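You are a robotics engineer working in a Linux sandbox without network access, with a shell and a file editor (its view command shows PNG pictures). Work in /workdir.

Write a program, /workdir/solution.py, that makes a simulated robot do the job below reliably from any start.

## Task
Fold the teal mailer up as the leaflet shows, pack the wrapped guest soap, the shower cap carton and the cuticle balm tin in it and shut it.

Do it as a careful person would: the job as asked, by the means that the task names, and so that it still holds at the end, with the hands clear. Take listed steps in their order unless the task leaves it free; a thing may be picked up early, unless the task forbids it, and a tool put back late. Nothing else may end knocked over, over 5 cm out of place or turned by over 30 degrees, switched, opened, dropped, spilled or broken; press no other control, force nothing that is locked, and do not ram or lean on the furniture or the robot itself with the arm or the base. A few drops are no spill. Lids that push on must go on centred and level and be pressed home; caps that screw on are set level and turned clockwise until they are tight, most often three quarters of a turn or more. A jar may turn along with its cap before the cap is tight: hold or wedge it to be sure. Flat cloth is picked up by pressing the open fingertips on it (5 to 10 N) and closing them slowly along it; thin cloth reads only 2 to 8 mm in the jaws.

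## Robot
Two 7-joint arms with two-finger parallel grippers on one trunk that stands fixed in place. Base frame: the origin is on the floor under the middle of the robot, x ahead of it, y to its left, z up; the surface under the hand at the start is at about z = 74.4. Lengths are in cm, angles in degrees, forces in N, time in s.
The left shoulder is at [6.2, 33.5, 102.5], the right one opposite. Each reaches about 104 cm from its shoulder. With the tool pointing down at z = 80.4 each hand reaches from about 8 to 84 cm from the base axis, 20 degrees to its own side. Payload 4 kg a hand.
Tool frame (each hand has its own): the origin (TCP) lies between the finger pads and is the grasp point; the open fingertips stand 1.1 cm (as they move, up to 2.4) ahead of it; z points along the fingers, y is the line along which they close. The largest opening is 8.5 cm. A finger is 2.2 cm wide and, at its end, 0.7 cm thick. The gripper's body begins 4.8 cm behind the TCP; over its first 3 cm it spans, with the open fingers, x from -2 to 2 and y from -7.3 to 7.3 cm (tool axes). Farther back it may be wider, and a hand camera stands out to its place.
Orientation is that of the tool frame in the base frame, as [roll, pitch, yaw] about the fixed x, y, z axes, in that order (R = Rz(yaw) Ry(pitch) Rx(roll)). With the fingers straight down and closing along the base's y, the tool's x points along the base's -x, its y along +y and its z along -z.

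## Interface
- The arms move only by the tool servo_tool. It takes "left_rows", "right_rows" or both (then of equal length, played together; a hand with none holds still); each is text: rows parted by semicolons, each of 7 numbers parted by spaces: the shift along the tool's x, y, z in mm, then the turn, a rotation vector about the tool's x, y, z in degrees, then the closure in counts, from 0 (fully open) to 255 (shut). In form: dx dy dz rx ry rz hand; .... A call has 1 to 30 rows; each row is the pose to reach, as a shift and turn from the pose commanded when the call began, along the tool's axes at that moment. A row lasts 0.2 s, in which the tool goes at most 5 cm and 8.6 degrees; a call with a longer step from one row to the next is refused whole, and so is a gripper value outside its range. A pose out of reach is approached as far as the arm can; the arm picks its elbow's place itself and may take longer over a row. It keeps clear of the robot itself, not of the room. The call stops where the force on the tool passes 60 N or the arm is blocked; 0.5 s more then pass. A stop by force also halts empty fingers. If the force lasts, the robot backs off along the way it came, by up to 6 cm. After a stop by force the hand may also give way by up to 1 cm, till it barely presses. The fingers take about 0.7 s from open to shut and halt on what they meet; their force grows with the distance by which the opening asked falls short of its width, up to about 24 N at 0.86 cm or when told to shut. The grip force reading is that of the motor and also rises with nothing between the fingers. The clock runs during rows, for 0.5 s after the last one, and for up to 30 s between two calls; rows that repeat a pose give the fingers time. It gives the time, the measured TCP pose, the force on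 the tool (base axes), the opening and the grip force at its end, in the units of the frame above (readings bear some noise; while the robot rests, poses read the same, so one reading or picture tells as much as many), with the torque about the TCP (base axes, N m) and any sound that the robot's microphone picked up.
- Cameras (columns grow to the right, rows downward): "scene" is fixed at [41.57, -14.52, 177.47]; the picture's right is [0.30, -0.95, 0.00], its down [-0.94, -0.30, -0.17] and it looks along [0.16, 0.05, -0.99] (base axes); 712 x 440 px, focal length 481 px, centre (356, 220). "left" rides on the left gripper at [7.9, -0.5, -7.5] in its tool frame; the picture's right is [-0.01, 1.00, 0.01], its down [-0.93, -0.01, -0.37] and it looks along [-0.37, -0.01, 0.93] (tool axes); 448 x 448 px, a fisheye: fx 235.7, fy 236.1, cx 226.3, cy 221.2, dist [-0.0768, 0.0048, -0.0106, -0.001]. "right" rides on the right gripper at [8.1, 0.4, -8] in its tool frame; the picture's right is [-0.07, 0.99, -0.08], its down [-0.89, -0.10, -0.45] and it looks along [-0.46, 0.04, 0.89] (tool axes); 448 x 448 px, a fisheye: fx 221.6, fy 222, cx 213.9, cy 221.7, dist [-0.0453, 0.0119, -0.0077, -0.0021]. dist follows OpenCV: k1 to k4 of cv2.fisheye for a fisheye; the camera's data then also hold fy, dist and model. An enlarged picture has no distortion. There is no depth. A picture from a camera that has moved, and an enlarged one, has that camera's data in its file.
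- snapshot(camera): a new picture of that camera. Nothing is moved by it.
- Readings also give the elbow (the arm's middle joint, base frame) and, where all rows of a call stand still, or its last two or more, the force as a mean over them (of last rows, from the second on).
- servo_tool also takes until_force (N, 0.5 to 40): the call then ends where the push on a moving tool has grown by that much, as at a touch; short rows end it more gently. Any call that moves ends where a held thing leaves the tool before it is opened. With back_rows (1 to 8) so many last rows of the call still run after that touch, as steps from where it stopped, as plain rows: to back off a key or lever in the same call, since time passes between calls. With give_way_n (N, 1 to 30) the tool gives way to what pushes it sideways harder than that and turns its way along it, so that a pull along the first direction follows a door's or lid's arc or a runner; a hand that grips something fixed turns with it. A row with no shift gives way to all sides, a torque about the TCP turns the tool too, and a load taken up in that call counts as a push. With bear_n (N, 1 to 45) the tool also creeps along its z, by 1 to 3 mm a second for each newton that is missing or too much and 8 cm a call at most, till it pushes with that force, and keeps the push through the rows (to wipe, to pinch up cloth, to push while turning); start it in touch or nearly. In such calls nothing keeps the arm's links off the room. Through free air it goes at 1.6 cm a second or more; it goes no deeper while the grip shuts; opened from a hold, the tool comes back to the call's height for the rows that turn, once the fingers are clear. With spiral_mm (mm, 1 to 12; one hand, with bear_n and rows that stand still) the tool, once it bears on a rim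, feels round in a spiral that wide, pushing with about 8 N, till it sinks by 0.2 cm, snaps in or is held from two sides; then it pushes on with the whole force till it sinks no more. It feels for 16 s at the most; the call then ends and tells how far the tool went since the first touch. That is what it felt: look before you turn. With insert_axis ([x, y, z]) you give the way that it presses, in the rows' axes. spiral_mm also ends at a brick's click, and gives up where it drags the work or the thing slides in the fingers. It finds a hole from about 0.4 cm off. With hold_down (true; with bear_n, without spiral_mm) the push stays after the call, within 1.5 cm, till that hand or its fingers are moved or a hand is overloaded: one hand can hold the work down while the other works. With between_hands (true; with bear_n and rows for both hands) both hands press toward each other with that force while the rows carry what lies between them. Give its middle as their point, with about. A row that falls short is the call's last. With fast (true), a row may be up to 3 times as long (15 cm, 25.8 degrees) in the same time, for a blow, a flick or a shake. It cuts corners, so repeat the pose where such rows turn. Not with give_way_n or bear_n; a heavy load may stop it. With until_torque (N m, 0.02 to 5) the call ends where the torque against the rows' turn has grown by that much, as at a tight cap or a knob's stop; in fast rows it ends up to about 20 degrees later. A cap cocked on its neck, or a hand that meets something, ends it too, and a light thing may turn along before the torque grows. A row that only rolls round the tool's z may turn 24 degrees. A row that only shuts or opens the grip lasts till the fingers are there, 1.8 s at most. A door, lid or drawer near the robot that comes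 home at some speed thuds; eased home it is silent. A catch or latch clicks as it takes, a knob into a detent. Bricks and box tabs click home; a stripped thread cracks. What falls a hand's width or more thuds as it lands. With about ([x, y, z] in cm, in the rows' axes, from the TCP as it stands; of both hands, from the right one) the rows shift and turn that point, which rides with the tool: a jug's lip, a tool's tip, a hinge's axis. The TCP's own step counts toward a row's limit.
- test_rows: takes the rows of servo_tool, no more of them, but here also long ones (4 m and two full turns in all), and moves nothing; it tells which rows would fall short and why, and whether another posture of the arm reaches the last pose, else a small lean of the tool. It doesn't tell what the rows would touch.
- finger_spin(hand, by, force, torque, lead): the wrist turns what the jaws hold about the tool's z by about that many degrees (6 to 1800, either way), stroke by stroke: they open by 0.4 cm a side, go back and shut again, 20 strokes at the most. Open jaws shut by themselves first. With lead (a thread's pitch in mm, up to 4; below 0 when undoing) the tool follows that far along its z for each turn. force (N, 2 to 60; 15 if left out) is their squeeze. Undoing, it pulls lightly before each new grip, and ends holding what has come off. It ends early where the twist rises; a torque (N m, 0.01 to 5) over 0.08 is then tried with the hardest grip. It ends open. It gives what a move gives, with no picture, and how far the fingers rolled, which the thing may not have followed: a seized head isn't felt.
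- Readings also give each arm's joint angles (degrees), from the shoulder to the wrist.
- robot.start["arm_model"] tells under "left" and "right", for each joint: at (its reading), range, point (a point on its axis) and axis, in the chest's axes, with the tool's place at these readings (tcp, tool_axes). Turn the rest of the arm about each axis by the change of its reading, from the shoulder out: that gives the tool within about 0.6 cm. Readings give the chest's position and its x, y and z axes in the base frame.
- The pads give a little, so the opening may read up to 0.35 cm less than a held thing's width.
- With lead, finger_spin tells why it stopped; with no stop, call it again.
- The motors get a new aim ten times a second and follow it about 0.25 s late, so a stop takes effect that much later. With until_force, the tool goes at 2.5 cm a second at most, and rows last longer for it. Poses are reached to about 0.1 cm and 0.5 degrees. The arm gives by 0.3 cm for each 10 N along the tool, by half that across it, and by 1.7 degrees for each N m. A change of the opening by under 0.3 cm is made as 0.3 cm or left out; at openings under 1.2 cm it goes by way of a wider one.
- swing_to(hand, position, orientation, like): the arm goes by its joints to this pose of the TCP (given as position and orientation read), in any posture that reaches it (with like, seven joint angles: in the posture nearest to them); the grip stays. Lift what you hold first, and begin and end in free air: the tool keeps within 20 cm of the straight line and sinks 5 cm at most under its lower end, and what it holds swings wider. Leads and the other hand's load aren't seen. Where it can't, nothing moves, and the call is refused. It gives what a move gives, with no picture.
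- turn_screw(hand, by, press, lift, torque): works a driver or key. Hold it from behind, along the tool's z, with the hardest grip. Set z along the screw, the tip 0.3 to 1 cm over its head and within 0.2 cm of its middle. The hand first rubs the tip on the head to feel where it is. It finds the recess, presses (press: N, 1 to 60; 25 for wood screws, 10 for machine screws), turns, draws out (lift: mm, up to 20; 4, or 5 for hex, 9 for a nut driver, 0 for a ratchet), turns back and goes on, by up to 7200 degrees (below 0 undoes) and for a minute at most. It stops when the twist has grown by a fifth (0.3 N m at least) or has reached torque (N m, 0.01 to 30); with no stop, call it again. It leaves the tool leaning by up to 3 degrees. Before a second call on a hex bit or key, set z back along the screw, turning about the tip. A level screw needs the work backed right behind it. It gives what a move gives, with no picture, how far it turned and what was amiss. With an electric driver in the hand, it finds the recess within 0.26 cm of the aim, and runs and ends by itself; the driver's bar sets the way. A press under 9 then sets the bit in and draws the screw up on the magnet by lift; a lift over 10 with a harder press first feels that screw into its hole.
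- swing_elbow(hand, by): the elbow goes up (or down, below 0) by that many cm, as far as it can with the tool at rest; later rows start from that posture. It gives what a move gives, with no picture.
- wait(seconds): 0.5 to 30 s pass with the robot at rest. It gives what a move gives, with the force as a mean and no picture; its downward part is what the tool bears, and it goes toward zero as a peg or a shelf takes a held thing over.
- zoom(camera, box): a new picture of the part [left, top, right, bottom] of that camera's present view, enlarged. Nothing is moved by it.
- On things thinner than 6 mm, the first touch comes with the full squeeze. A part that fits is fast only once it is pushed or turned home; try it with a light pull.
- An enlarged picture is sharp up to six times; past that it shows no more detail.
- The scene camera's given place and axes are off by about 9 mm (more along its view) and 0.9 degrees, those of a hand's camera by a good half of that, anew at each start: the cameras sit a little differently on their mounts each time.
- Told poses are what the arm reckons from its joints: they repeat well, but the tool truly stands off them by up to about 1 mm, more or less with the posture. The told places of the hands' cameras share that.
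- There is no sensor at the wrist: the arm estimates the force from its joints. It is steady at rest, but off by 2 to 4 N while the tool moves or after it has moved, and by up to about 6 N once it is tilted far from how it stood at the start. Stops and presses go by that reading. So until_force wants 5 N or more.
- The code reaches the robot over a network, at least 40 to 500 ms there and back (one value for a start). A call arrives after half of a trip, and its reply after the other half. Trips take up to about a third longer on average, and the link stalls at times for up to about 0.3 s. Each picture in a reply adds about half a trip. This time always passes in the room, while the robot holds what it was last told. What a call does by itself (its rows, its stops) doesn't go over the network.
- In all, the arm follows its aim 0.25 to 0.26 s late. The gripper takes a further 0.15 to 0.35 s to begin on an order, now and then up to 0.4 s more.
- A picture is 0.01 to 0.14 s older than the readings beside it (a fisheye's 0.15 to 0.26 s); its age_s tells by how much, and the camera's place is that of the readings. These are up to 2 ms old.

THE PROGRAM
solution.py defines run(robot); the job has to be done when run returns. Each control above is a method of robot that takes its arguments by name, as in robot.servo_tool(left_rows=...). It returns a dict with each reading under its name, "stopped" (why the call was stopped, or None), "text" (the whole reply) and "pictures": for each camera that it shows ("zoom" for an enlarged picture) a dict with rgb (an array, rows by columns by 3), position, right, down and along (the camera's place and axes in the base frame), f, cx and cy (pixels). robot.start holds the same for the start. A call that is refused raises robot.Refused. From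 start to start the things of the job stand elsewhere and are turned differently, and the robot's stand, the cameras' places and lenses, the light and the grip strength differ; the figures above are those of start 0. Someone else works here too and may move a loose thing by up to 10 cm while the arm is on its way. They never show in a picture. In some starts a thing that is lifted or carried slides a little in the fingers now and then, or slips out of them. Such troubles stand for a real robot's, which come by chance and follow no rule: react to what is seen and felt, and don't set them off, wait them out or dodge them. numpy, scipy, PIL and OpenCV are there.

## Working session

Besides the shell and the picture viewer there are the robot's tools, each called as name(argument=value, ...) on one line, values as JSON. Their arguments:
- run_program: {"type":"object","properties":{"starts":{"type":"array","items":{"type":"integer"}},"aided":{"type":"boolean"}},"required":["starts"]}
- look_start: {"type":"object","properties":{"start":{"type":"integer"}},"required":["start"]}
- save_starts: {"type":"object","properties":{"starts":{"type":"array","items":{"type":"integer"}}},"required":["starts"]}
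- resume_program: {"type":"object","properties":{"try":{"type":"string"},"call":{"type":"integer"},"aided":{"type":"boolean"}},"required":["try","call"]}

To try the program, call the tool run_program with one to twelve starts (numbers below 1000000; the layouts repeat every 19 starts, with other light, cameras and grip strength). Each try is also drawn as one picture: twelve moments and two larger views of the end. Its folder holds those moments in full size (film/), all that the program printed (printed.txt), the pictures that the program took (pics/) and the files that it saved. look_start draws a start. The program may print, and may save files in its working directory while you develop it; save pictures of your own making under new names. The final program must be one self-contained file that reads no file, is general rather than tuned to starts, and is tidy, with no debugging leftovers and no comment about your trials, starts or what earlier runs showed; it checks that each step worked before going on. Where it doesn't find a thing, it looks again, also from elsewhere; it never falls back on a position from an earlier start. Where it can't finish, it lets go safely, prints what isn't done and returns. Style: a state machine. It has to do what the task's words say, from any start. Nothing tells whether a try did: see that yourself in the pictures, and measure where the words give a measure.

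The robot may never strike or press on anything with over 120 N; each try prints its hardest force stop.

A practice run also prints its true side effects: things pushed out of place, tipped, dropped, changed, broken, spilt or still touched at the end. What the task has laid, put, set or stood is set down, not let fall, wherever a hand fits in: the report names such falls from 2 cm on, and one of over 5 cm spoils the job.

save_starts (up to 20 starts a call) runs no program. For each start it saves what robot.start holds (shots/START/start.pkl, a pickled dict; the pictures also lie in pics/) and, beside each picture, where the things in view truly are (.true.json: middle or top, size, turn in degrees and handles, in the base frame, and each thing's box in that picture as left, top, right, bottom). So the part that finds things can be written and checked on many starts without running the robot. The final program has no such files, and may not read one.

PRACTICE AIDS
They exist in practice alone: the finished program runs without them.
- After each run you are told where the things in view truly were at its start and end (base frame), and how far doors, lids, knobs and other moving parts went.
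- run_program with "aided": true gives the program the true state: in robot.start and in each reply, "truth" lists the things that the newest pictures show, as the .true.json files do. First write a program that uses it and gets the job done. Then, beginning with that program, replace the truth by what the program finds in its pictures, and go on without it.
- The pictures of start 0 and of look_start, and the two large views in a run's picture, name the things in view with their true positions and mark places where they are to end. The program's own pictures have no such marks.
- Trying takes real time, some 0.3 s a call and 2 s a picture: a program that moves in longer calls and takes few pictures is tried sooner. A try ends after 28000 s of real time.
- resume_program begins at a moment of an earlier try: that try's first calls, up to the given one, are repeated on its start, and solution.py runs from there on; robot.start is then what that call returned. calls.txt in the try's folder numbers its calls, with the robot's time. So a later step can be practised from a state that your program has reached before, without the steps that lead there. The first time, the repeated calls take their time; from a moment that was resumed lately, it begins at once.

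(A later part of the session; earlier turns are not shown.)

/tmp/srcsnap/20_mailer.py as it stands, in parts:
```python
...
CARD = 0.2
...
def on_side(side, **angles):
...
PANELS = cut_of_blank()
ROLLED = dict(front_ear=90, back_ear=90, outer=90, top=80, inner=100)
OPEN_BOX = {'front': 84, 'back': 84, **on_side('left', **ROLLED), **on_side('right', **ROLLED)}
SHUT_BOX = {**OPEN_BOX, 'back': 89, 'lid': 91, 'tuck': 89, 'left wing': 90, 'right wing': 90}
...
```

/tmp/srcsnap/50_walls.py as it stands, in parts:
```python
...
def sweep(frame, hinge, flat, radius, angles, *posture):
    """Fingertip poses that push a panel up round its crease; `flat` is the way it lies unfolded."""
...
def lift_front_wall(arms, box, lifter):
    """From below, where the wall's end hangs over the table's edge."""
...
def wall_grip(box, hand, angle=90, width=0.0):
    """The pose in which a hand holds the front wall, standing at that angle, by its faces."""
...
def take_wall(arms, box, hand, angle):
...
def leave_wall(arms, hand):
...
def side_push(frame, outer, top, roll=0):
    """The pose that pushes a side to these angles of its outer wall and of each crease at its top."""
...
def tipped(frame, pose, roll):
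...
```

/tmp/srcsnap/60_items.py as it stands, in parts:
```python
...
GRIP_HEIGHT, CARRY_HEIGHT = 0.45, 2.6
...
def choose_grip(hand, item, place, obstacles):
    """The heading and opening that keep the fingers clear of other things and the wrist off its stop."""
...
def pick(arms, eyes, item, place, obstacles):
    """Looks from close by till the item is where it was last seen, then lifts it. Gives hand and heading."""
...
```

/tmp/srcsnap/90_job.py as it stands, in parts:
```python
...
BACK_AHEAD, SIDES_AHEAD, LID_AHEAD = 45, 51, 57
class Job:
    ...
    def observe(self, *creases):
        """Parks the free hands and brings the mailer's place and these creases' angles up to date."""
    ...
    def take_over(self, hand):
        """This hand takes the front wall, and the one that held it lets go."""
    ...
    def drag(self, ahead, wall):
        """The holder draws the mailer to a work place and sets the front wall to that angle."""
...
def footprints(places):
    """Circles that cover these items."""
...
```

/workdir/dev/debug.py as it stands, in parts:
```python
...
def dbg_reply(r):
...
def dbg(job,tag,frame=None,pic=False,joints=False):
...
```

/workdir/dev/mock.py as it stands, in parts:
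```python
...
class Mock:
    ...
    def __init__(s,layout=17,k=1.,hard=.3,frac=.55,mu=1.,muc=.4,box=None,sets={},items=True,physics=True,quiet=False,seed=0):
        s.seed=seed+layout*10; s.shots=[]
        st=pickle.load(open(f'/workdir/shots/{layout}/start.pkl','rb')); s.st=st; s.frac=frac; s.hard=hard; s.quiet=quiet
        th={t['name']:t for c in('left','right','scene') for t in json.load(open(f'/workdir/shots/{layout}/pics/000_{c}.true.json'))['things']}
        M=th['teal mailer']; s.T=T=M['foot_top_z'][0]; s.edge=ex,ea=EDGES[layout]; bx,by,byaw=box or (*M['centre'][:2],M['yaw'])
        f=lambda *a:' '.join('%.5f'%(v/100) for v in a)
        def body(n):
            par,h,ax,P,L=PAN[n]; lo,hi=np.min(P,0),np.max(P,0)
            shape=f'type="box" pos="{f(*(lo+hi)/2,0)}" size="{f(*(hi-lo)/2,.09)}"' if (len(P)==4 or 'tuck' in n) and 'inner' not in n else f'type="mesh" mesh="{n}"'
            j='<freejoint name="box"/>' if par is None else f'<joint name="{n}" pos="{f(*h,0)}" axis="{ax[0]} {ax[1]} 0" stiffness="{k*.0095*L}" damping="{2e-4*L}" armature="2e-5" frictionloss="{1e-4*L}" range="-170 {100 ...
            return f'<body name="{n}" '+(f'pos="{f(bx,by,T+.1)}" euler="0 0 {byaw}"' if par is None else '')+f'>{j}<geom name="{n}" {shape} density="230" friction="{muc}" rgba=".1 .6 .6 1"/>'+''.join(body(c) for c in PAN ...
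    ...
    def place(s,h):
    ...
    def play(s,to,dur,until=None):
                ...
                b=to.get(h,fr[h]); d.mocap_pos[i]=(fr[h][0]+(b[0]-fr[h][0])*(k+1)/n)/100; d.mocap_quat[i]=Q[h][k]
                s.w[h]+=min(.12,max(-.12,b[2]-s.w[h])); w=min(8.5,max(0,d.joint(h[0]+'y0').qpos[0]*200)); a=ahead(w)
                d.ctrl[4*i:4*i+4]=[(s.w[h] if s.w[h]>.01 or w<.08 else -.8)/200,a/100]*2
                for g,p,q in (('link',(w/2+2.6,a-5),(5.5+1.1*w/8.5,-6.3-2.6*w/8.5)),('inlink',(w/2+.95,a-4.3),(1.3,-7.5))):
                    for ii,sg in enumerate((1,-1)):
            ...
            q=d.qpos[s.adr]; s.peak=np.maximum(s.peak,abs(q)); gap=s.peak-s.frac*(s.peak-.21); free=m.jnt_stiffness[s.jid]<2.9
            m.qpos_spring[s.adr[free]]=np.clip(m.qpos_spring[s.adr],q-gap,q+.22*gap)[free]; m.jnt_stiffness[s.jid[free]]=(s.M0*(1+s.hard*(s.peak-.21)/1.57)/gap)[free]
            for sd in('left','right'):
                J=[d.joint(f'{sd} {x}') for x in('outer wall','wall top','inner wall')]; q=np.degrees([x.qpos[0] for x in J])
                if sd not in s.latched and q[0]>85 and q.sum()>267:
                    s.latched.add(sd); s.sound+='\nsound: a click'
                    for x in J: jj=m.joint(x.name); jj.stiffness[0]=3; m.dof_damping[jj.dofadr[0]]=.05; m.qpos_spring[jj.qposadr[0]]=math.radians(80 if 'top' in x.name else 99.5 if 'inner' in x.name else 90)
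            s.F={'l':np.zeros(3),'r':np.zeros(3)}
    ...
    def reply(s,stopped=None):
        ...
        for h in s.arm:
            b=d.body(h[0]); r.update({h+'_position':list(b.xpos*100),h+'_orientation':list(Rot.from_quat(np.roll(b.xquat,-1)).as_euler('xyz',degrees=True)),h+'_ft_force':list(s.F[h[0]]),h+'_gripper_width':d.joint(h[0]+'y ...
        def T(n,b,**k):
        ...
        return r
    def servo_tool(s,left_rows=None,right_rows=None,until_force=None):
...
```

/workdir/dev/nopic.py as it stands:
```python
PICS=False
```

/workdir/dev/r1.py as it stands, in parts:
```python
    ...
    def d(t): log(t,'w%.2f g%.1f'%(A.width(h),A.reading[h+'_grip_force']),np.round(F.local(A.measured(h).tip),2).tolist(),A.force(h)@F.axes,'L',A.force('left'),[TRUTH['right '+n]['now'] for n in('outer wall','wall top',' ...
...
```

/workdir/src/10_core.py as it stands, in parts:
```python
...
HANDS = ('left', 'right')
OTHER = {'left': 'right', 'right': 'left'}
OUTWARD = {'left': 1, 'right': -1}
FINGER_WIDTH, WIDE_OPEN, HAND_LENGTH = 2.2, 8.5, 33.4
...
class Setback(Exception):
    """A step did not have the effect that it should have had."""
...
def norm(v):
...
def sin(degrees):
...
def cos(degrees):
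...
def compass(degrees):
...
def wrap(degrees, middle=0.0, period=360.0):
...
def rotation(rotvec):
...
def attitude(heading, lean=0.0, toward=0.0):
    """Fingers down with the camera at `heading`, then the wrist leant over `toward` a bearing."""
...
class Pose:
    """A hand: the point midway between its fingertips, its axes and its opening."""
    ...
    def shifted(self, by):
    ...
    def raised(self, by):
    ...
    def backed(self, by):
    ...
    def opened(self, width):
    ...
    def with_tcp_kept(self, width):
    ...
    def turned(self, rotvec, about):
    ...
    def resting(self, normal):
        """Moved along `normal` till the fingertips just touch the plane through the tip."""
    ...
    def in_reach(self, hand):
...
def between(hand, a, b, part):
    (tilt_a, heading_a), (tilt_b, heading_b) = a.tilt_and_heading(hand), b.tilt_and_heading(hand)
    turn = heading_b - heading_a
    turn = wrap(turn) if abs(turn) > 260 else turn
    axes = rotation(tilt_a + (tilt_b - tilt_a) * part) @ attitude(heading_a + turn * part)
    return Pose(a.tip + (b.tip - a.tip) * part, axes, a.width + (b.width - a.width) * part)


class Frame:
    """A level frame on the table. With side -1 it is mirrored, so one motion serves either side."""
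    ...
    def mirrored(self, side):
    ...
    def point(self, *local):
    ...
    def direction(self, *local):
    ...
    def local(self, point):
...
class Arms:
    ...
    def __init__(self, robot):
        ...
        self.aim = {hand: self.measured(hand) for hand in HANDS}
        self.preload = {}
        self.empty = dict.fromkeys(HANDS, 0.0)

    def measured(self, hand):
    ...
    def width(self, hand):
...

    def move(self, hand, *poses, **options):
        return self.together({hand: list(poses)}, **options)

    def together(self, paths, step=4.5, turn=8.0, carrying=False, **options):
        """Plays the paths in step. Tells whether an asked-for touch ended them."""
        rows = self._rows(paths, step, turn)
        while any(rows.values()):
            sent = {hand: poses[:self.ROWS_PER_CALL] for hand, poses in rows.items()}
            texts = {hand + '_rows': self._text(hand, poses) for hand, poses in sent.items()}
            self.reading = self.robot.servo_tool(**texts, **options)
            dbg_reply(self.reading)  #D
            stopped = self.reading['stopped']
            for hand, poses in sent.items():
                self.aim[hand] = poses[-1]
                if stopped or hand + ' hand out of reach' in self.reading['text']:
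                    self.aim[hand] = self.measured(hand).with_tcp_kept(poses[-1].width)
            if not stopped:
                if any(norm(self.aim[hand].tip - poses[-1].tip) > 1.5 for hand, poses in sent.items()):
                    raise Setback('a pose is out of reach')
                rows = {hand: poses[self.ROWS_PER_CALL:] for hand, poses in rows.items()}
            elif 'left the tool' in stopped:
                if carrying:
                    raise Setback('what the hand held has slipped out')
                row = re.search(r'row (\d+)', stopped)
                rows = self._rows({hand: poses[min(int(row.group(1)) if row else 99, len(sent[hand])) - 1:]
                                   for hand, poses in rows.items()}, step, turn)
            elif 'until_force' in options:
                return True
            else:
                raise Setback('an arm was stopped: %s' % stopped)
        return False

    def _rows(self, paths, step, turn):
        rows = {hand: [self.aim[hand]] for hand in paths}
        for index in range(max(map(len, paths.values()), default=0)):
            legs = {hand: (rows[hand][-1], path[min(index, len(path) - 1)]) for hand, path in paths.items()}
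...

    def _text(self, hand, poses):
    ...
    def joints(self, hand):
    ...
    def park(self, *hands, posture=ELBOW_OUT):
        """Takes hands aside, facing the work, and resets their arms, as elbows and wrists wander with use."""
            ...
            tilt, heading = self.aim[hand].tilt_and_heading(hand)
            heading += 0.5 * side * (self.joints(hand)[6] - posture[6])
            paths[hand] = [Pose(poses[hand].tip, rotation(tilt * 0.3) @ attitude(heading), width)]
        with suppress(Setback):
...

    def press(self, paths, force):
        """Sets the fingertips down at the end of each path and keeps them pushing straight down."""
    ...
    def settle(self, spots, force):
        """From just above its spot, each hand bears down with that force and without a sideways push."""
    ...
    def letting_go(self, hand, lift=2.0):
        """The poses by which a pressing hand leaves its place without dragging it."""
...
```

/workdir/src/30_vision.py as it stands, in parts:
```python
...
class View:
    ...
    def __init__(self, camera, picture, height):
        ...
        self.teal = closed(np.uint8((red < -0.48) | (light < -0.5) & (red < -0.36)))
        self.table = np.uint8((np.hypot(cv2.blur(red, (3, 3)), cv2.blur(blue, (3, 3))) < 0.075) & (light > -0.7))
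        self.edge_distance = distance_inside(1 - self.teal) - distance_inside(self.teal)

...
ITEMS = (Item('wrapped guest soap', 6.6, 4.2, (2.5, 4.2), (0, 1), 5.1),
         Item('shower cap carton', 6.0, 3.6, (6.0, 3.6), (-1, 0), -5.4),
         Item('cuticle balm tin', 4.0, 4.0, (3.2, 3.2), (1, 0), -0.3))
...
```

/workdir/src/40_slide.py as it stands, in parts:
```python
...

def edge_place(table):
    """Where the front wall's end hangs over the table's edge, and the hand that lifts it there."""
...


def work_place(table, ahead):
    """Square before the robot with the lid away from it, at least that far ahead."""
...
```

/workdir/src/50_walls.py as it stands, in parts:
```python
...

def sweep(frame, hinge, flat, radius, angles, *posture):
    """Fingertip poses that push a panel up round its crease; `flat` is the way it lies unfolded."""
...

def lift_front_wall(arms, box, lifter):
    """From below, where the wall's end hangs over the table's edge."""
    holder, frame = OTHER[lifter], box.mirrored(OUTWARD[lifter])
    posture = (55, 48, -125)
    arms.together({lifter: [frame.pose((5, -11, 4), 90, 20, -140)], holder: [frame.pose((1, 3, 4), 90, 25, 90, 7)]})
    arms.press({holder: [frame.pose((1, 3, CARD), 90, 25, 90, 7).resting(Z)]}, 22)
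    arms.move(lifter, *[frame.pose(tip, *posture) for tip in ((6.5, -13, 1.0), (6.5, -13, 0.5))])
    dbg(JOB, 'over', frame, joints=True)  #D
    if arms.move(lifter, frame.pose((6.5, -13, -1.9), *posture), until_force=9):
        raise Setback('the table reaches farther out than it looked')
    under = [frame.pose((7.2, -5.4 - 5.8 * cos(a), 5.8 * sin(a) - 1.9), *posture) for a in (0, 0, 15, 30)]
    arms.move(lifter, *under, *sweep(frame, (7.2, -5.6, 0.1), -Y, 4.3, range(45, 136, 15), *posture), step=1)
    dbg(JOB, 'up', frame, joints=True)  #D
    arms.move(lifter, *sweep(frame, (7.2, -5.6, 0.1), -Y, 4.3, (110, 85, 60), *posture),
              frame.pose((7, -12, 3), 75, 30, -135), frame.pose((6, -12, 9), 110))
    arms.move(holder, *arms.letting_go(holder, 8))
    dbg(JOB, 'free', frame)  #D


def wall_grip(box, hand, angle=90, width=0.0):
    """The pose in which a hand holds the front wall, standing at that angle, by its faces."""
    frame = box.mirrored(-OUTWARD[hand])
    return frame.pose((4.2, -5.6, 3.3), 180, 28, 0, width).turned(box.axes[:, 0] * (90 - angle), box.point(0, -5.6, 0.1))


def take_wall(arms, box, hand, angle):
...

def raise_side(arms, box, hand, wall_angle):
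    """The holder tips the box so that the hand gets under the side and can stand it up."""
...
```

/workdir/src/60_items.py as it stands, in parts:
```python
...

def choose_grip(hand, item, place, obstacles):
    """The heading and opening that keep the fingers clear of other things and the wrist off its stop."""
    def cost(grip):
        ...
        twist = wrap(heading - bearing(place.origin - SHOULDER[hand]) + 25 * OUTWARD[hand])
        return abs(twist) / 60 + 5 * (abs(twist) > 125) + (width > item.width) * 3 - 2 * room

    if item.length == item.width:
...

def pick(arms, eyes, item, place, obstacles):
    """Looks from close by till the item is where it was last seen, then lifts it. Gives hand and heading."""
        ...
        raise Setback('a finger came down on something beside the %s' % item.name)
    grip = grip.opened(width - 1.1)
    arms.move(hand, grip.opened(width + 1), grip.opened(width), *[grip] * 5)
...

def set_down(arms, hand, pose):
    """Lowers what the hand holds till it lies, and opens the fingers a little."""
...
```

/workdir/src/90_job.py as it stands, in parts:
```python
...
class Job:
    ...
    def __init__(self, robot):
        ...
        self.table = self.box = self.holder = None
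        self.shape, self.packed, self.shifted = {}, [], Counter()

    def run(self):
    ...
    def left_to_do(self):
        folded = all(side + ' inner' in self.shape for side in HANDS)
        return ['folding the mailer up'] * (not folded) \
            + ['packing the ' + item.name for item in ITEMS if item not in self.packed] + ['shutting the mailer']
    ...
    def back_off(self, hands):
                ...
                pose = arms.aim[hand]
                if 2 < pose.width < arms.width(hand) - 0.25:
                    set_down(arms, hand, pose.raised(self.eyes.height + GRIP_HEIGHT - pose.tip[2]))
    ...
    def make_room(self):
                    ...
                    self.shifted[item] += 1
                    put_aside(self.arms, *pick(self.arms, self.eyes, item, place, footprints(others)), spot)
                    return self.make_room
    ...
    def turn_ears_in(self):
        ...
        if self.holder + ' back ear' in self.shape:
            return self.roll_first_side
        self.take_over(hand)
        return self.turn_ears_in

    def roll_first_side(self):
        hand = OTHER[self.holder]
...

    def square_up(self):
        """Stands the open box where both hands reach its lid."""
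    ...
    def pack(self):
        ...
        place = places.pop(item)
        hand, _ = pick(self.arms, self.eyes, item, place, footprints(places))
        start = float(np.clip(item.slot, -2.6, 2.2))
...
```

```bash
cd /workdir && cat > dev/ed.py <<'E'
def sub(f,a,b):
    f='/workdir/'+f; s=open(f).read(); assert s.count(a)==1,(f,a,s.count(a)); open(f,'w').write(s.replace(a,b))
def span(f,a,b,new):
    f='/workdir/'+f; s=open(f).read(); i=s.index(a); j=s.index(b,i) if b else len(s); open(f,'w').write(s[:i]+new+s[j:])
C,V,S,W,I,L,J=('src/%s.py'%n for n in('10_core','30_vision','40_slide','50_walls','60_items','70_lid','90_job'))
E
cd dev && python3 - <<'E'
from ed import *
span(C,"    def together(self","    def _rows(self",'''    def together(self, paths, step=4.5, turn=8.0, carrying=False, **options):
        """Plays the paths in step. Tells whether an asked-for touch ended them."""
        rows = self._rows(paths, step, turn)
        while any(rows.values()):
            sent = {hand: poses[:self.ROWS_PER_CALL] for hand, poses in rows.items()}
            wanted = {**self.aim, **{hand: poses[-1] for hand, poses in sent.items()}}
            self.reading = self.robot.servo_tool(
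                **{hand + '_rows': self._text(hand, poses) for hand, poses in sent.items()}, **options)
            dbg_reply(self.reading)  #D
            text, stopped = self.reading['text'], self.reading['stopped']
            self.clicks += ' '.join(re.findall(r'heard:.*', text)).count('click')
            for hand, pose in wanted.items():
                fell_short = stopped or hand + ' hand out of reach' in text
                self.aim[hand] = self.measured(hand).with_tcp_kept(pose.width) if fell_short else pose
            if not stopped:
                if any(norm(self.aim[hand].tip - pose.tip) > 1.5 for hand, pose in wanted.items()):
                    raise Setback('a pose is out of reach')
                rows = {hand: poses[self.ROWS_PER_CALL:] for hand, poses in rows.items()}
            elif 'left the tool' in stopped:
                if carrying:
                    raise Setback('what the hand held has slipped out')
                row = re.search(r'row (\\d+)', stopped)
                rest = {hand: poses[min(int(row.group(1)) if row else 1, len(sent[hand])) - 1:]
                        for hand, poses in rows.items()}
                rows = self._rows({hand: rest.get(hand, [wanted[hand]]) for hand in HANDS}, step, turn)
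            elif 'until_force' in options:
                return True
            else:
                raise Setback('an arm was stopped: %s' % stopped)
        return False

''')
sub(C,"        self.preload = {}\n","        self.preload, self.clicks = {}, 0\n")
sub(C,'''    turn = heading_b - heading_a
    turn = wrap(turn) if abs(turn) > 260 else turn
    axes = rotation(tilt_a + (tilt_b - tilt_a) * part) @ attitude(heading_a + turn * part)
''','''    axes = rotation(tilt_a + (tilt_b - tilt_a) * part) @ attitude(heading_a + (heading_b - heading_a) * part)
''')
sub(C,"            heading += 0.5 * side * (self.joints(hand)[6] - posture[6])\n","""            heading += np.clip(0.5 * side * (self.joints(hand)[6] - posture[6]), -95, 95)
            heading = np.clip(heading, -45 * side - 170, -45 * side + 170)
""")
sub(C,"    def move(self, hand","""    def squeeze(self, hand):
        return self.reading[hand + '_grip_force']

    def move(self, hand""")

# vision
sub(V,"""        self.table = np.uint8((np.hypot(cv2.blur(red, (3, 3)), cv2.blur(blue, (3, 3))) < 0.075) & (light > -0.7))
""","""        red, blue = cv2.blur(red, (3, 3)), cv2.blur(blue, (3, 3))
        shade = np.clip(blue, 0.8 * np.minimum(light, 0), 0)
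        self.table = np.uint8((np.hypot(red, blue - shade) < 0.075) & (light > -0.7))
""")
sub(V,"(6.0, 3.6), (-1, 0)","(6.0, 3.6), (-1.2, 0)")

# edge place
span(S,"def edge_place","def work_place",'''def under_edge(box, lifter, *tip):
    return box.mirrored(OUTWARD[lifter]).pose(tip, 55, 48, -125)


def edge_place(table):
    """Where the front wall's end hangs over the table's edge, and the hand that lifts it there."""
    lifter = 'left' if table.yaw < 0 else 'right'
    side = OUTWARD[lifter]
    for across in range(4, 22):
        box = Frame(table.point(8, -side * across, 0), table.yaw - 90 - 45 * side)
        if under_edge(box, lifter, 6.5, -13, 1).shifted(Y * side * 1.5).in_reach(lifter):
            break
    return box, lifter


''')

span(W,"def sweep(","def wall_grip",'''def lift_front_wall(arms, box, lifter):
    """From below, where the wall's end hangs over the table's edge."""
    holder, frame = OTHER[lifter], box.mirrored(OUTWARD[lifter])

    def at(*tip):
        return under_edge(box, lifter, *tip)

    def pushing(angle):
        return at(7.2, -5.6 - 4.3 * cos(angle), 0.1 + 4.3 * sin(angle)).resting(frame.direction(0, -sin(angle), -cos(angle)))

    arms.together({lifter: [frame.pose((5, -11, 4), 90, 20, -140)], holder: [frame.pose((1, 3, 4), 90, 25, 90, 7)]})
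    arms.press({holder: [frame.pose((1, 3, CARD), 90, 25, 90, 7).resting(Z)]}, 22)
    arms.move(lifter, at(6.5, -13, 1.0), at(6.5, -13, 0.5))
    dbg(JOB, 'over', frame, joints=True)  #D
    if arms.move(lifter, at(6.5, -13, -1.9), until_force=9):
        raise Setback('the table reaches farther out than it looked')
    under = [at(7.2, -5.4 - 5.8 * cos(angle), 5.8 * sin(angle) - 1.9) for angle in (0, 0, 15, 30)]
    arms.move(lifter, *under, *map(pushing, range(45, 136, 15)), step=1)
    dbg(JOB, 'up', frame, joints=True)  #D
    arms.move(lifter, *map(pushing, (110, 85, 60)), frame.pose((7, -12, 3), 75, 30, -135), frame.pose((6, -12, 9), 110))
    arms.move(holder, *arms.letting_go(holder, 8))
    dbg(JOB, 'free', frame)  #D


''')
span(W,"def raise_side",None,'''def crease_side(arms, box, hand, wall_angle):
    """The holder tips the box so that the hand gets under the side and can bend it up."""
    holder, frame = OTHER[hand], box.mirrored(-OUTWARD[hand])
    grip = wall_grip(box, holder, wall_angle)
    start, end = side_push(frame, 0, 0, 20).raised(-3), side_push(frame, 30, 0)
    arms.together({holder: [grip, tipped(frame, grip, 20)],
                   hand: [start.shifted(frame.direction(7, 0, rise)) for rise in (7, 0)]})
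    arms.move(hand, start)
    dbg(JOB, 'under', frame)  #D
    rising = [(outer, np.interp(outer, (0, 60), (20, 0))) for outer in range(0, 91, 10)]
    arms.together({holder: [tipped(frame, grip, roll) for _, roll in rising],
                   hand: [side_push(frame, outer, 0, roll) for outer, roll in rising]})
    dbg(JOB, 'raised', frame)  #D
    arms.move(hand, *[side_push(frame, outer, 0) for outer in (75, 60, 45)],
              end.shifted(frame.direction(3, 0, 0)), end.shifted(frame.direction(5, 0, 8)))


def brace_walls(arms, box, hand):
    """One finger stands the back wall up from behind, the other presses the front ear down."""
    frame = box.mirrored(-OUTWARD[hand])
    *way, spot = [frame.pose(tip, 180, 70, 0, WIDE_OPEN) for tip in (
        (20, 4, 12), (17, 13, 5.5), (10.3, 13, 5.5), (10.3, 9, 6.5), (10, 6, 8), (8.3, 1.9, 8), (8.3, 1.9, 6.8), (8.3, 1.9, 6.2))]
    arms.move(hand, *way)
    dbg(JOB, 'upright', frame)  #D
    arms.settle({hand: spot}, 10)
    dbg(JOB, 'held', frame, pic=True)  #D
    if abs(arms.measured(hand).tip[2] - spot.tip[2]) > 0.5:
        raise Setback('the fingers have not come to rest on the ears')


def roll_side(arms, box, hand, curled):
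    """Stands the side up and rolls its inner wall down over the ears."""
    frame = box.mirrored(-OUTWARD[hand])
    if curled:
        way = [side_push(frame, 90, 45).turned(frame.direction(0, angle, 0) * frame.side, frame.point(9.58, 0, 0.1))
               for angle in (38, 25, 12, 0)]
        arms.move(hand, way[0].backed(7), *way)
    else:
        start = side_push(frame, 25, 0)
        arms.move(hand, start.shifted(frame.direction(5, 0, 10)), start.shifted(frame.direction(4, 0, 0)),
                  *[side_push(frame, outer, 0) for outer in range(30, 91, 10)])
    dbg(JOB, 'raised', frame)  #D
    if arms.move(hand, *[side_push(frame, 90, top) for top in range(50 if curled else 5, 81, 5)], step=0.4, until_force=15):
        raise Setback('the inner wall has caught on something')
    dbg(JOB, 'rolled', frame)  #D


def lock_side(arms, box, hand):
    """A light stroke leads the inner wall's tabs into their slots; a push on the top clicks them home."""
    frame, before = box.mirrored(-OUTWARD[hand]), arms.clicks

    def astride(u, z, width):
        return frame.pose((u, 0, z), 90, 26, -90, width)

    arms.move(hand, astride(8.8, 2.6, 2.2), *[astride(9.15, 2.4, 1.4)] * 2, *[astride(9.33, 2.4, 0.6)] * 6, step=0.5)
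    dbg(JOB, 'closed', frame)  #D
    arms.move(hand, astride(9.33, 0.9, 0.6), step=0.2)
    dbg(JOB, 'stroked', frame)  #D
    arms.move(hand, *[astride(9.33, 1.2, 1.8)] * 3, astride(9.33, 7.6, 1.8), *[astride(9.3, 7.6, 0)] * 3, astride(9.3, 6.9, 0))
    for height in (6.2, 6.0, 5.8, 5.5, 5.1):
        if arms.clicks < before + 2:
            arms.move(hand, astride(9.3, height, 0), step=0.2)
    dbg(JOB, 'pressed', frame)  #D
    unwound = side_push(frame, 90, 0).axes
    arms.move(hand, astride(9.3, 8, 0), Pose(frame.point(12, -3, 12), unwound), Pose(frame.point(22, -3, 11), unwound))
    dbg(JOB, 'side', frame, pic=True)  #D
    return arms.clicks > before
''')

# items
sub(I,'''def choose_grip(hand, item, place, obstacles):''','''def choose_grip(hand, item, place, table, obstacles):''')
sub(I,'''        return abs(twist) / 60 + 5 * (abs(twist) > 125) + (width > item.width) * 3 - 2 * room
''','''        depth = table.local(place.origin + compass(heading) * 10)[0]
        return abs(twist) / 60 + 5 * (abs(twist) > 125) + 3 * (width > item.width) - 2 * room + max(0, depth - 38)
''')
sub(I,"def pick(arms, eyes, item, place, obstacles):","def pick(arms, eyes, item, place, table, obstacles):")
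sub(I,"choose_grip(hand, item, place, obstacles)\n","choose_grip(hand, item, place, table, obstacles)\n")
span(I,"    grip = grip.opened(width - 1.1)","def set_down",'''    arms.move(hand, grip.opened(width + 1), grip.opened(width + 0.2))
    for short in (0.5, 0.85, 1.2, 1.55):
        arms.move(hand, *[grip.opened(width - short)] * 4)
        if arms.squeeze(hand) > 3.5:
            break
    dbg(JOB, 'gripped %.1f' % arms.squeeze(hand))  #D
    arms.move(hand, arms.aim[hand].raised(CARRY_HEIGHT), step=1, carrying=True)
    check_load(arms, hand)
    return hand, heading


def has_item(arms, hand):
    return arms.width(hand) > 1.5 and arms.squeeze(hand) > 1.5 and arms.aim[hand].width > 1.5


def check_load(arms, hand):
    if not has_item(arms, hand):
        raise Setback('the hand has come away empty')


''')

sub(J,"                if 2 < pose.width < arms.width(hand) - 0.25:","                if has_item(arms, hand):")
sub(J,"pick(self.arms, self.eyes, item, place, footprints(others))","pick(self.arms, self.eyes, item, place, self.table, footprints(others))")
sub(J,"pick(self.arms, self.eyes, item, place, footprints(places))","pick(self.arms, self.eyes, item, place, self.table, footprints(places))")
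sub(J,"            return self.roll_first_side\n","            return self.bend_side_up\n")
span(J,"    def roll_first_side","    def square_up",'''    def bend_side_up(self):
        hand, first = OTHER[self.holder], not self.sides_locked
        crease_side(self.arms, self.box, hand, 70 if first else 85)
        self.drag(SIDES_AHEAD, 90)
        self.shape[hand + ' outer'] = 40
        self.observe(hand + ' outer')
        if self.shape[hand + ' outer'] < 22:
            raise Setback('the side has not stayed up')
        if not first:
            return self.roll_side_in
        self.take_over(hand)
        return self.stand_walls_up

    def stand_walls_up(self):
        hand = OTHER[self.holder]
        brace_walls(self.arms, self.box, hand)
        leave_wall(self.arms, self.holder)
        self.holder, self.shape['back'] = hand, 90
        return self.roll_side_in

    def roll_side_in(self):
        hand = OTHER[self.holder]
        curled = hand + ' top' in self.shape
        self.shape.update(on_side(hand, **SPRUNG))
        roll_side(self.arms, self.box, hand, curled)
        if not lock_side(self.arms, self.box, hand):
            raise Setback("the inner wall's tabs have not clicked home")
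        self.shape.update(on_side(hand, **ROLLED))
        self.sides_locked += 1
        if self.sides_locked == 1:
            return self.change_sides
        self.shape = dict(OPEN_BOX)
        self.arms.park(hand)
        return self.square_up

    def change_sides(self):
        self.observe()
        bracer = self.holder
        take_wall(self.arms, self.box, OTHER[bracer], 90)
        self.holder = OTHER[bracer]
        self.arms.move(bracer, *self.arms.letting_go(bracer), self.arms.aim[bracer].raised(2.5).backed(9))
        self.drag(SIDES_AHEAD, 85)
        return self.bend_side_up

''')
sub(J,"        self.shape, self.packed, self.shifted = {}, [], Counter()\n","        self.shape, self.sides_locked, self.packed, self.shifted = {}, 0, [], Counter()\n")
sub(J,"""        folded = all(side + ' inner' in self.shape for side in HANDS)
        return ['folding the mailer up'] * (not folded) \\""","""        return ['folding the mailer up'] * (self.sides_locked < 2) \\""")
sub('src/20_mailer.py',"outer=90, top=80, inner=100)\n","outer=90, top=90, inner=90)\nSPRUNG = dict(outer=50, top=52, inner=45)\n")
# mock: grip force and clicks
sub('dev/mock.py',"s.sound+='\\nsound: a click'","s.sound+='\\nheard: click, click'")
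sub('dev/mock.py',"h+'_wrist_torque'","h+'_grip_force':abs(float(d.actuator_force[4*(h=='right')])),h+'_wrist_torque'")
sub('dev/mock.py',"math.radians(80 if 'top' in x.name else 99.5 if","math.radians(88.5 if 'top' in x.name else 91.5 if")
sub('dev/mock.py',"q.sum()>267","q.sum()>265")
E
cd /workdir; time dev/M nopic.py "layout=0,muc=.27,quiet=1" > /tmp/o.txt; sed -n '/== bend_side_up/,$p' /tmp/o.txt | dev/G | cut -c1-210
```

```text
real	0m48.789s
user	0m48.229s
sys	0m0.155s
```

```bash
cd /workdir; tail -30 /tmp/o.txt | cut -c1-210
```

```text
== raise_front_wall #99
over |M[-0.1 -0. 0.1] -0 0  >> r.pad0/base:11 r.pad1/base:11
up |M[-0.1 0. 0.1] -0 0 fw=136  >> l.pad1/fw:4 r.pad0/base:11 r.pad1/base:11
free |M[-0.1 0. 0.1] -0 0 fw=67  >> l.pad1/fw:2 r.pad0/base:11 r.pad1/base:11
fit |M[-0.1 0. 0.1] -0.0 fw=67
== raise_back_wall #115
back over |M[-0. 9.9 3.7] -0 141 bw=141 fw=-51 rfe=-2  >> l.pad0/fw:26 l.pad1/fw:25 r.pad0/lid:14
back up |M[-0.1 0. 0.1] -0 0 bw=2 fw=69 l=-2  >> l.pad0/fw:25 l.pad1/fw:24 r.pad0/lid:14
fit |M[0.1 0.1 0.1] 0.0 bw=1 fw=85 l=-2  >> l.pad0/fw:24 l.pad1/fw:24
raise_back_wall: the back wall has not stayed up
SETBACK the back wall has not stayed up |M[0.1 0.1 0.1] 0 0 bw=1 fw=85 l=-2
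== raise_back_wall #131
back over |M[-0.1 10. 3.7] 0 141 bw=141 fw=-51 rfe=-6  >> l.pad0/fw:24 l.pad1/fw:24 r.pad0/lid:14 WARN {'l:j4': 142.1}
back up |M[-0.1 0.1 0.1] -0 0 bw=2 fw=69 l=-2 rfe=-4  >> l.pad0/fw:24 l.pad1/fw:24 r.pad0/lid:14 WARN {'l:j4': 142.2}
fit |M[0. 0.1 0.1] -0.0 bw=2 fw=85 l=-2 rfe=-4  >> l.pad0/fw:24 l.pad1/fw:24
raise_back_wall: the back wall has not stayed up
SETBACK the back wall has not stayed up |M[0. 0.1 0.1] -0 0 bw=2 fw=85 l=-2 rfe=-4
== raise_back_wall #146
back over |M[-0.1 10. 3.7] 0 141 bw=141 fw=-51 rfe=-6  >> l.pad0/fw:24 l.pad1/fw:24 r.pad0/lid:14 WARN {'l:j4': 142.2}
back up |M[-0.1 0.1 0.1] -0 0 bw=2 fw=69 l=-3 rfe=-4  >> l.pad0/fw:24 l.pad1/fw:24 r.pad0/lid:14 WARN {'l:j4': 142.2}
fit |M[0. 0.1 0.1] -0.0 bw=2 fw=85 l=-2 rfe=-4  >> l.pad0/fw:24 l.pad1/fw:24
raise_back_wall: the back wall has not stayed up
SETBACK the back wall has not stayed up |M[0. 0.1 0.1] -0 0 bw=2 fw=85 l=-2 rfe=-4
== raise_back_wall #161
back over |M[-0.1 10. 3.7] 0 141 bw=141 fw=-51 rfe=-6  >> l.pad0/fw:24 l.pad1/fw:24 r.pad0/lid:14 WARN {'l:j4': 142.2}
back up |M[-0.1 0. 0.1] -0 0 bw=2 fw=69 l=-3 rfe=-4  >> l.pad0/fw:24 l.pad1/fw:24 r.pad0/lid:14 WARN {'l:j4': 142.2}
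fit |M[0. 0.1 0.1] 0.0 bw=2 fw=85 l=-3 rfe=-4  >> l.pad0/fw:24 l.pad1/fw:24
raise_back_wall: the back wall has not stayed up
SETBACK the back wall has not stayed up |M[0. 0.1 0.1] 0 0 bw=2 fw=85 l=-3 rfe=-4
Not done: folding the mailer up, packing the wrapped guest soap, packing the shower cap carton, packing the cuticle balm tin, shutting the mailer.
```

```bash
cd /workdir; sed -i 's/q+.22\*gap/q+.42*gap/' dev/mock.py; dev/M nopic.py "layout=0,muc=.27,quiet=1" > /tmp/o.txt; grep -E "^(back up|ears)" /tmp/o.txt | cut -c1-80; sed -n '/== bend_side_up/,$p' /tmp/o.txt | dev/G | cut -c1-210
```

```text
back up |M[-0.1 0. 0.1] -0 0 bw=57 fw=69 l=-2  >> l.pad0/fw:24 l.pad1/fw:24 r.pa
ears |M[-0. -0. 0.2] 0 0 bw=35 fw=89 lbe=89 lfe=89 l=-3  >> l.pad0/lfe:1 r.pad0/
ears |M[ 0. -0. 0.2] -0 1 bw=20 fw=89 lbe=89 lfe=88 l=-3 rbe=40 rfe=89  >> l.pad
ears |M[ 0. -0. 0.2] -0 1 bw=6 fw=89 lbe=89 lfe=88 l=-3 rbe=81 rfe=89  >> l.pad0
== bend_side_up #172
under |M[-0.8 -0.1 3.3] -0 19 bw=10 fw=69 low=19 riw=-21 row=15 rwt=-13  >> l.pad0/fw:24 l.pad1/fw:24 r.knee1/riw:3
raised |M[-0.1 -0. 0.2] 0 1 bw=7 fw=69 low=2 riw=-5 row=93  >> l.pad0/fw:24 l.pad1/fw:24 r.inlink1/riw:0 r.knee1/riw:1 r.pad1/riw:1
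fit |M[0. 0. 0.2] -0.1 bw=6 fw=89 low=2 riw=-15 row=41 rwt=-8  >> l.pad0/fw:24 l.pad1/fw:24 r.pad1/riw:1
== stand_walls_up #186  >> l.pad0/fw:24 l.pad1/fw:24 r.pad0/fw:24 r.pad1/fw:24
upright |M[-0. 0. 0.2] -0 1 bw=6 fw=89 low=2 riw=-15 row=41 rwt=-8  >> r.pad0/fw:24 r.pad1/fw:24
held |M[-0. 0. 0.2] -0 0 bw=5 fw=90 low=2 riw=-15 row=41 rwt=-8  >> l.pad0/lfe:5 l.pad1/lbe:5 r.pad0/fw:25 r.pad1/fw:24
== roll_side_in #189  >> l.pad0/lfe:4 l.pad1/lbe:4
raised |M[0. 0. 0.4] -0 1 bw=3 fw=92 low=2 riw=-4 row=91 rwt=2  >> l.pad0/lfe:4 l.pad1/lbe:4 r.pad1/riw:1
rolled |M[-0. -0. 0.1] -0 0 bw=2 fw=92 low=2 riw=59 row=89 rwt=100  >> l.pad0/lfe:4 l.pad1/lbe:4 r.pad0/row:6 r.pad1/riw:2 rfe/row:3
  ! heard: click, click
closed |M[-0.1 -0. 0.1] -0 0 bw=2 fw=91 low=2 riw=92 row=89 rwt=89  >> l.pad0/lfe:3 l.pad1/lbe:3 r.pad0/row:3 r.pad1/riw:2
stroked |M[-0.1 -0. 0.1] -0 0 bw=2 fw=91 low=2 riw=92 row=89 rwt=89  >> l.pad0/lfe:3 l.pad1/lbe:2 r.pad0/row:3 r.pad1/riw:4
pressed |M[-0.1 -0. 0.1] -0 0 bw=2 fw=91 low=2 riw=91 row=90 rwt=89  >> l.pad0/lfe:3 l.pad1/lbe:2
side |M[-0.1 -0. 0.1] -0 0 bw=2 fw=91 low=2 riw=91 row=90 rwt=89  >> l.pad0/lfe:2 l.pad1/lbe:2
== change_sides #195
fit |M[-0. 0. 0.1] -0.0 bw=1 fw=91 low=2 riw=91 row=90 rwt=89  >> l.pad0/lfe:2 l.pad1/lbe:2 WARN {'r:swing': 'dev10 sink9 [ 44  15  63 105 -32  67  -6]'}
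== bend_side_up #203  >> l.pad0/lfe:4 l.pad1/lbe:2 r.pad0/fw:24 r.pad1/fw:24
under |M[-0.6 0. 3.3] 0 19 bw=9 fw=84 liw=1 low=6 lwt=1 riw=92 row=90 rwt=89  >> l.link0/liw:0 r.pad0/fw:24 r.pad1/fw:24
raised |M[0. 0. 0.1] -0 0 bw=6 fw=84 liw=5 low=88 lwt=6 riw=91 row=90 rwt=89  >> l.pad0/liw:1 r.pad0/fw:24 r.pad1/fw:24
fit |M[-0. 0.1 0.1] 0.3 bw=6 fw=89 low=38 riw=91 row=90 rwt=89  >> l.inlink0/liw:1 l.pad0/liw:0 r.pad0/fw:24 r.pad1/fw:24
== roll_side_in #213
raised |M[0. 0.1 0.1] 0 0 bw=6 fw=89 liw=5 low=88 lwt=6 riw=91 row=90 rwt=89  >> l.pad0/liw:0 r.pad0/fw:24 r.pad1/fw:24
rolled |M[-0. 0.1 0.1] 0 0 bw=6 fw=90 liw=59 low=89 lwt=100 riw=91 row=90 rwt=89  >> l.pad0/liw:2 l.pad1/low:5 r.pad0/fw:24 r.pad1/fw:24
  ! heard: click, click
closed |M[-0. 0.1 0.1] 0 0 bw=6 fw=89 liw=92 low=90 lwt=89 riw=91 row=90 rwt=89  >> l.pad0/liw:2 l.pad1/low:3 r.pad0/fw:24 r.pad1/fw:24
stroked |M[-0. 0.1 0.1] 0 0 bw=6 fw=90 liw=92 low=90 lwt=89 riw=91 row=90 rwt=89  >> l.pad0/liw:3 l.pad1/low:2 r.pad0/fw:24 r.pad1/fw:24
pressed |M[-0. 0.1 0.1] 0 0 bw=6 fw=89 liw=92 low=90 lwt=89 riw=91 row=90 rwt=89  >> r.pad0/fw:24 r.pad1/fw:24
side |M[-0. 0.1 0.1] 0 0 bw=6 fw=89 liw=92 low=90 lwt=89 riw=91 row=90 rwt=89  >> r.pad0/fw:24 r.pad1/fw:24
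== square_up #221  >> r.pad0/fw:24 r.pad1/fw:24
== pack #223  >> lfe/lwt:2 r.pad0/fw:24 r.pad1/fw:24 rfe/rwt:2
fit |M[ 0. -0.1 0.7] 0.2 bw=7 fw=84 liw=92 low=90 lwt=88 riw=92 row=90 rwt=88
  item wrapped [ 62.2 -43.8] -1 score 0.35 err [0.1 0.2] 0
  item shower  [ 37.8 -51. ] 34 score 0.28 err [-0.1  0. ] 1
  item cuticle [72.2 17. ] 37 score 0.32 err [-0.2  0. ] 7
  item wrapped [ 62. -44.] -1 score 0.39 err [-0.1  0. ] 0
  item wrapped [ 62. -44.] -1 score 0.40 err [-0.1  0. ] 0
gripped 5.5 |M[ 0. -0.1 0.7] 0 6 bw=7 fw=84 liw=92 low=90 lwt=88 riw=92 row=90 rwt=88  >> r.pad0/wgs:6 r.pad1/wgs:6
set down |M[ 0. -0.1 0.1] 0 0 bw=6 fw=84 liw=92 low=90 lwt=88 riw=92 row=90 rwt=88 wra[ 2.2 -0.7 1.1] -5  >> r.pad0/wgs:6 r.pad1/wgs:6
pushed |M[ 0. -0.1 0.1] 0 0 bw=6 fw=84 liw=92 low=90 lwt=88 riw=92 row=90 rwt=88 wra[ 4.9 -0.8 1.1] -5  >> base/wgs:2 r.pad1/wgs:1
  item wrapped [56.3 -4.7] -6 score 0.39 err [0.  0.1] -0
== pack #251
fit |M[0. 0.1 0.1] -0.2 bw=6 fw=84 liw=92 low=90 lwt=88 riw=92 row=90 rwt=88
  item shower  [ 37.8 -51. ] 34 score 0.28 err [-0.1  0. ] 1
  item cuticle [72.2 17. ] 37 score 0.32 err [-0.2  0. ] 7
  item shower  [ 37.8 -51. ] 34 score 0.33 err [-0.1  0. ] 0
  item shower  [ 37.8 -51. ] 34 score 0.33 err [-0.1  0. ] 0
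gripped 13.9 |M[0. 0.1 0.1] -0 0 bw=6 fw=84 liw=92 low=90 lwt=88 riw=92 row=90 rwt=88  >> r.pad0/scc:14 r.pad1/scc:14
set down |M[0. 0.1 0.1] -0 0 bw=6 fw=84 liw=92 low=90 lwt=88 riw=92 row=90 rwt=88 wra[ 4.9 -0.6 1.1] -5 sho[-2.6 -0.7 1.1] -5  >> r.pad0/scc:14 r.pad1/scc:14
pushed |M[0. 0.1 0.1] -0 0 bw=6 fw=84 liw=92 low=90 lwt=88 riw=92 row=90 rwt=88 wra[ 4.9 -0.6 1.1] -5 sho[-5.4 -0.6 1.1] -5  >> base/scc:2 r.pad0/scc:1
  item shower  [56.3  5.2] -5 score 0.32 err [ 0.  -0.2] 0
== pack #279
fit |M[0. 0.1 0.1] -0.2 bw=6 fw=84 liw=92 low=90 lwt=88 riw=92 row=90 rwt=88
  item cuticle [72.2 17. ] 37 score 0.32 err [-0.2  0. ] 7
  item cuticle [72.4 17. ] 34 score 0.30 err [0. 0.] 4
  item cuticle [72.4 17. ] -42 score 0.30 err [0. 0.] -72
gripped 16.6 |M[0. 0.1 0.1] -0 0 bw=6 fw=84 liw=92 low=90 lwt=88 riw=92 row=90 rwt=88  >> l.pad0/cbt:17 l.pad1/cbt:17
set down |M[0. 0.1 0.1] -0 0 bw=6 fw=84 liw=92 low=90 lwt=88 riw=92 row=90 rwt=88 wra[ 5.1 -0.6 1.1] -4 sho[-5.6 -0.7 1.1] -4 cut[-0.3 -0.6 1. ] -55  >> base/wgs:3 l.pad0/cbt:17 l.pad1/cbt:17 l.pad1/wgs:3
  item cuticle [56.3  0.2] 30 score 0.30 err [ 0.  -0.1] 85
== pack #303
== fold_lid #303
fit |M[0. 0.1 0.1] 0.0 bw=6 fw=84 liw=92 low=90 lwt=88 riw=92 row=90 rwt=88
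wings taken |M[0. 0.1 0.1] 0 0 bw=6 fw=84 liw=92 low=90 lwt=88 riw=92 row=90 rwt=88
fold_lid: the fingers missed a wing
SETBACK the fingers missed a wing |M[0. 0.1 0.1] 0 0 bw=6 fw=84 liw=92 low=90 lwt=88 riw=92 row=90 rwt=88
== fold_lid #318
fit |M[0. 0.1 0.1] -0.1 bw=6 fw=84 liw=92 low=90 lwt=88 riw=92 row=90 rwt=88
wings taken |M[0. 0.1 0.1] -0 0 bw=6 fw=84 liw=92 low=90 lwt=88 riw=92 row=90 rwt=88
fold_lid: the fingers missed a wing
SETBACK the fingers missed a wing |M[0. 0.1 0.1] -0 0 bw=6 fw=84 liw=92 low=90 lwt=88 riw=92 row=90 rwt=88
== fold_lid #331
fit |M[0. 0.1 0.1] -0.1 bw=6 fw=84 liw=91 low=90 lwt=88 riw=91 row=90 rwt=88
wings taken |M[0. 0.1 0.1] -0 0 bw=6 fw=84 liw=91 low=90 lwt=88 riw=91 row=90 rwt=88
fold_lid: the fingers missed a wing
SETBACK the fingers missed a wing |M[0. 0.1 0.1] -0 0 bw=6 fw=84 liw=91 low=90 lwt=88 riw=91 row=90 rwt=88
== fold_lid #344
fit |M[0. 0.1 0.1] -0.1 bw=6 fw=84 liw=91 low=90 lwt=88 riw=91 row=90 rwt=88
wings taken |M[0. 0.1 0.1] -0 0 bw=6 fw=84 liw=91 low=90 lwt=88 riw=91 row=90 rwt=88
fold_lid: the fingers missed a wing
SETBACK the fingers missed a wing |M[0. 0.1 0.1] -0 0 bw=6 fw=84 liw=91 low=90 lwt=88 riw=91 row=90 rwt=88
Not done: shutting the mailer.
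```

```bash
cd /workdir; grep -hE "^(back up|back ear|ears|free)" runs/037_start1/log.txt runs/037_start10/log.txt | sed -E 's/#.*\|M/M/' | cut -c1-120; python3 - <<'E'
import cv2,numpy as np
a=[cv2.resize(cv2.imread(f'/workdir/shots/{i}/pics/000_scene.png'),None,fx=.66,fy=.66,interpolation=cv2.INTER_AREA) for i in (0,2,3,7,8,14)]
cv2.imwrite('/workdir/dev/v.png',np.vstack([np.hstack(a[:3]),np.hstack(a[3:])]))
E
```

```text
free M[-0.2 -0.2 0.2] 0 0 fw=67
back up M[-0.1 0.1 0.2] 0 0 bw=54 fw=70
back ear M[-0. 0.2 0.2] 0 0 bw=33 fw=89 lbe=172 llw=1
ears M[0.1 0.2 0.2] 0 0 bw=44 fw=89 lbe=88 lfe=89
back ear M[-0.2 0.2 0.3] 0 1 bw=33 fw=89 lfe=89 rbe=172
ears M[-0.1 0.2 0.2] 0 0 bw=42 fw=89 lbe=88 lfe=89 rbe=88 rfe=88
free M[ 0.3 -0. 0.2] -0 0 fw=67
back up M[0.2 0.1 0.2] 0 0 bw=54 fw=70 low=1
back ear M[-0.2 -0.2 0.3] 0 1 bw=32 fw=89 lbe=172 llw=1 low=1
ears M[-0.2 -0.2 0.2] 0 1 bw=43 fw=89 lbe=89 lfe=87 low=1
back ear M[ 0.4 -0. 0.3] 0 1 bw=29 fw=89 lfe=87 rbe=172
ears M[ 0.5 -0.1 0.3] 0 1 fw=89 lbe=89 lfe=87 rbe=89 rfe=88
```

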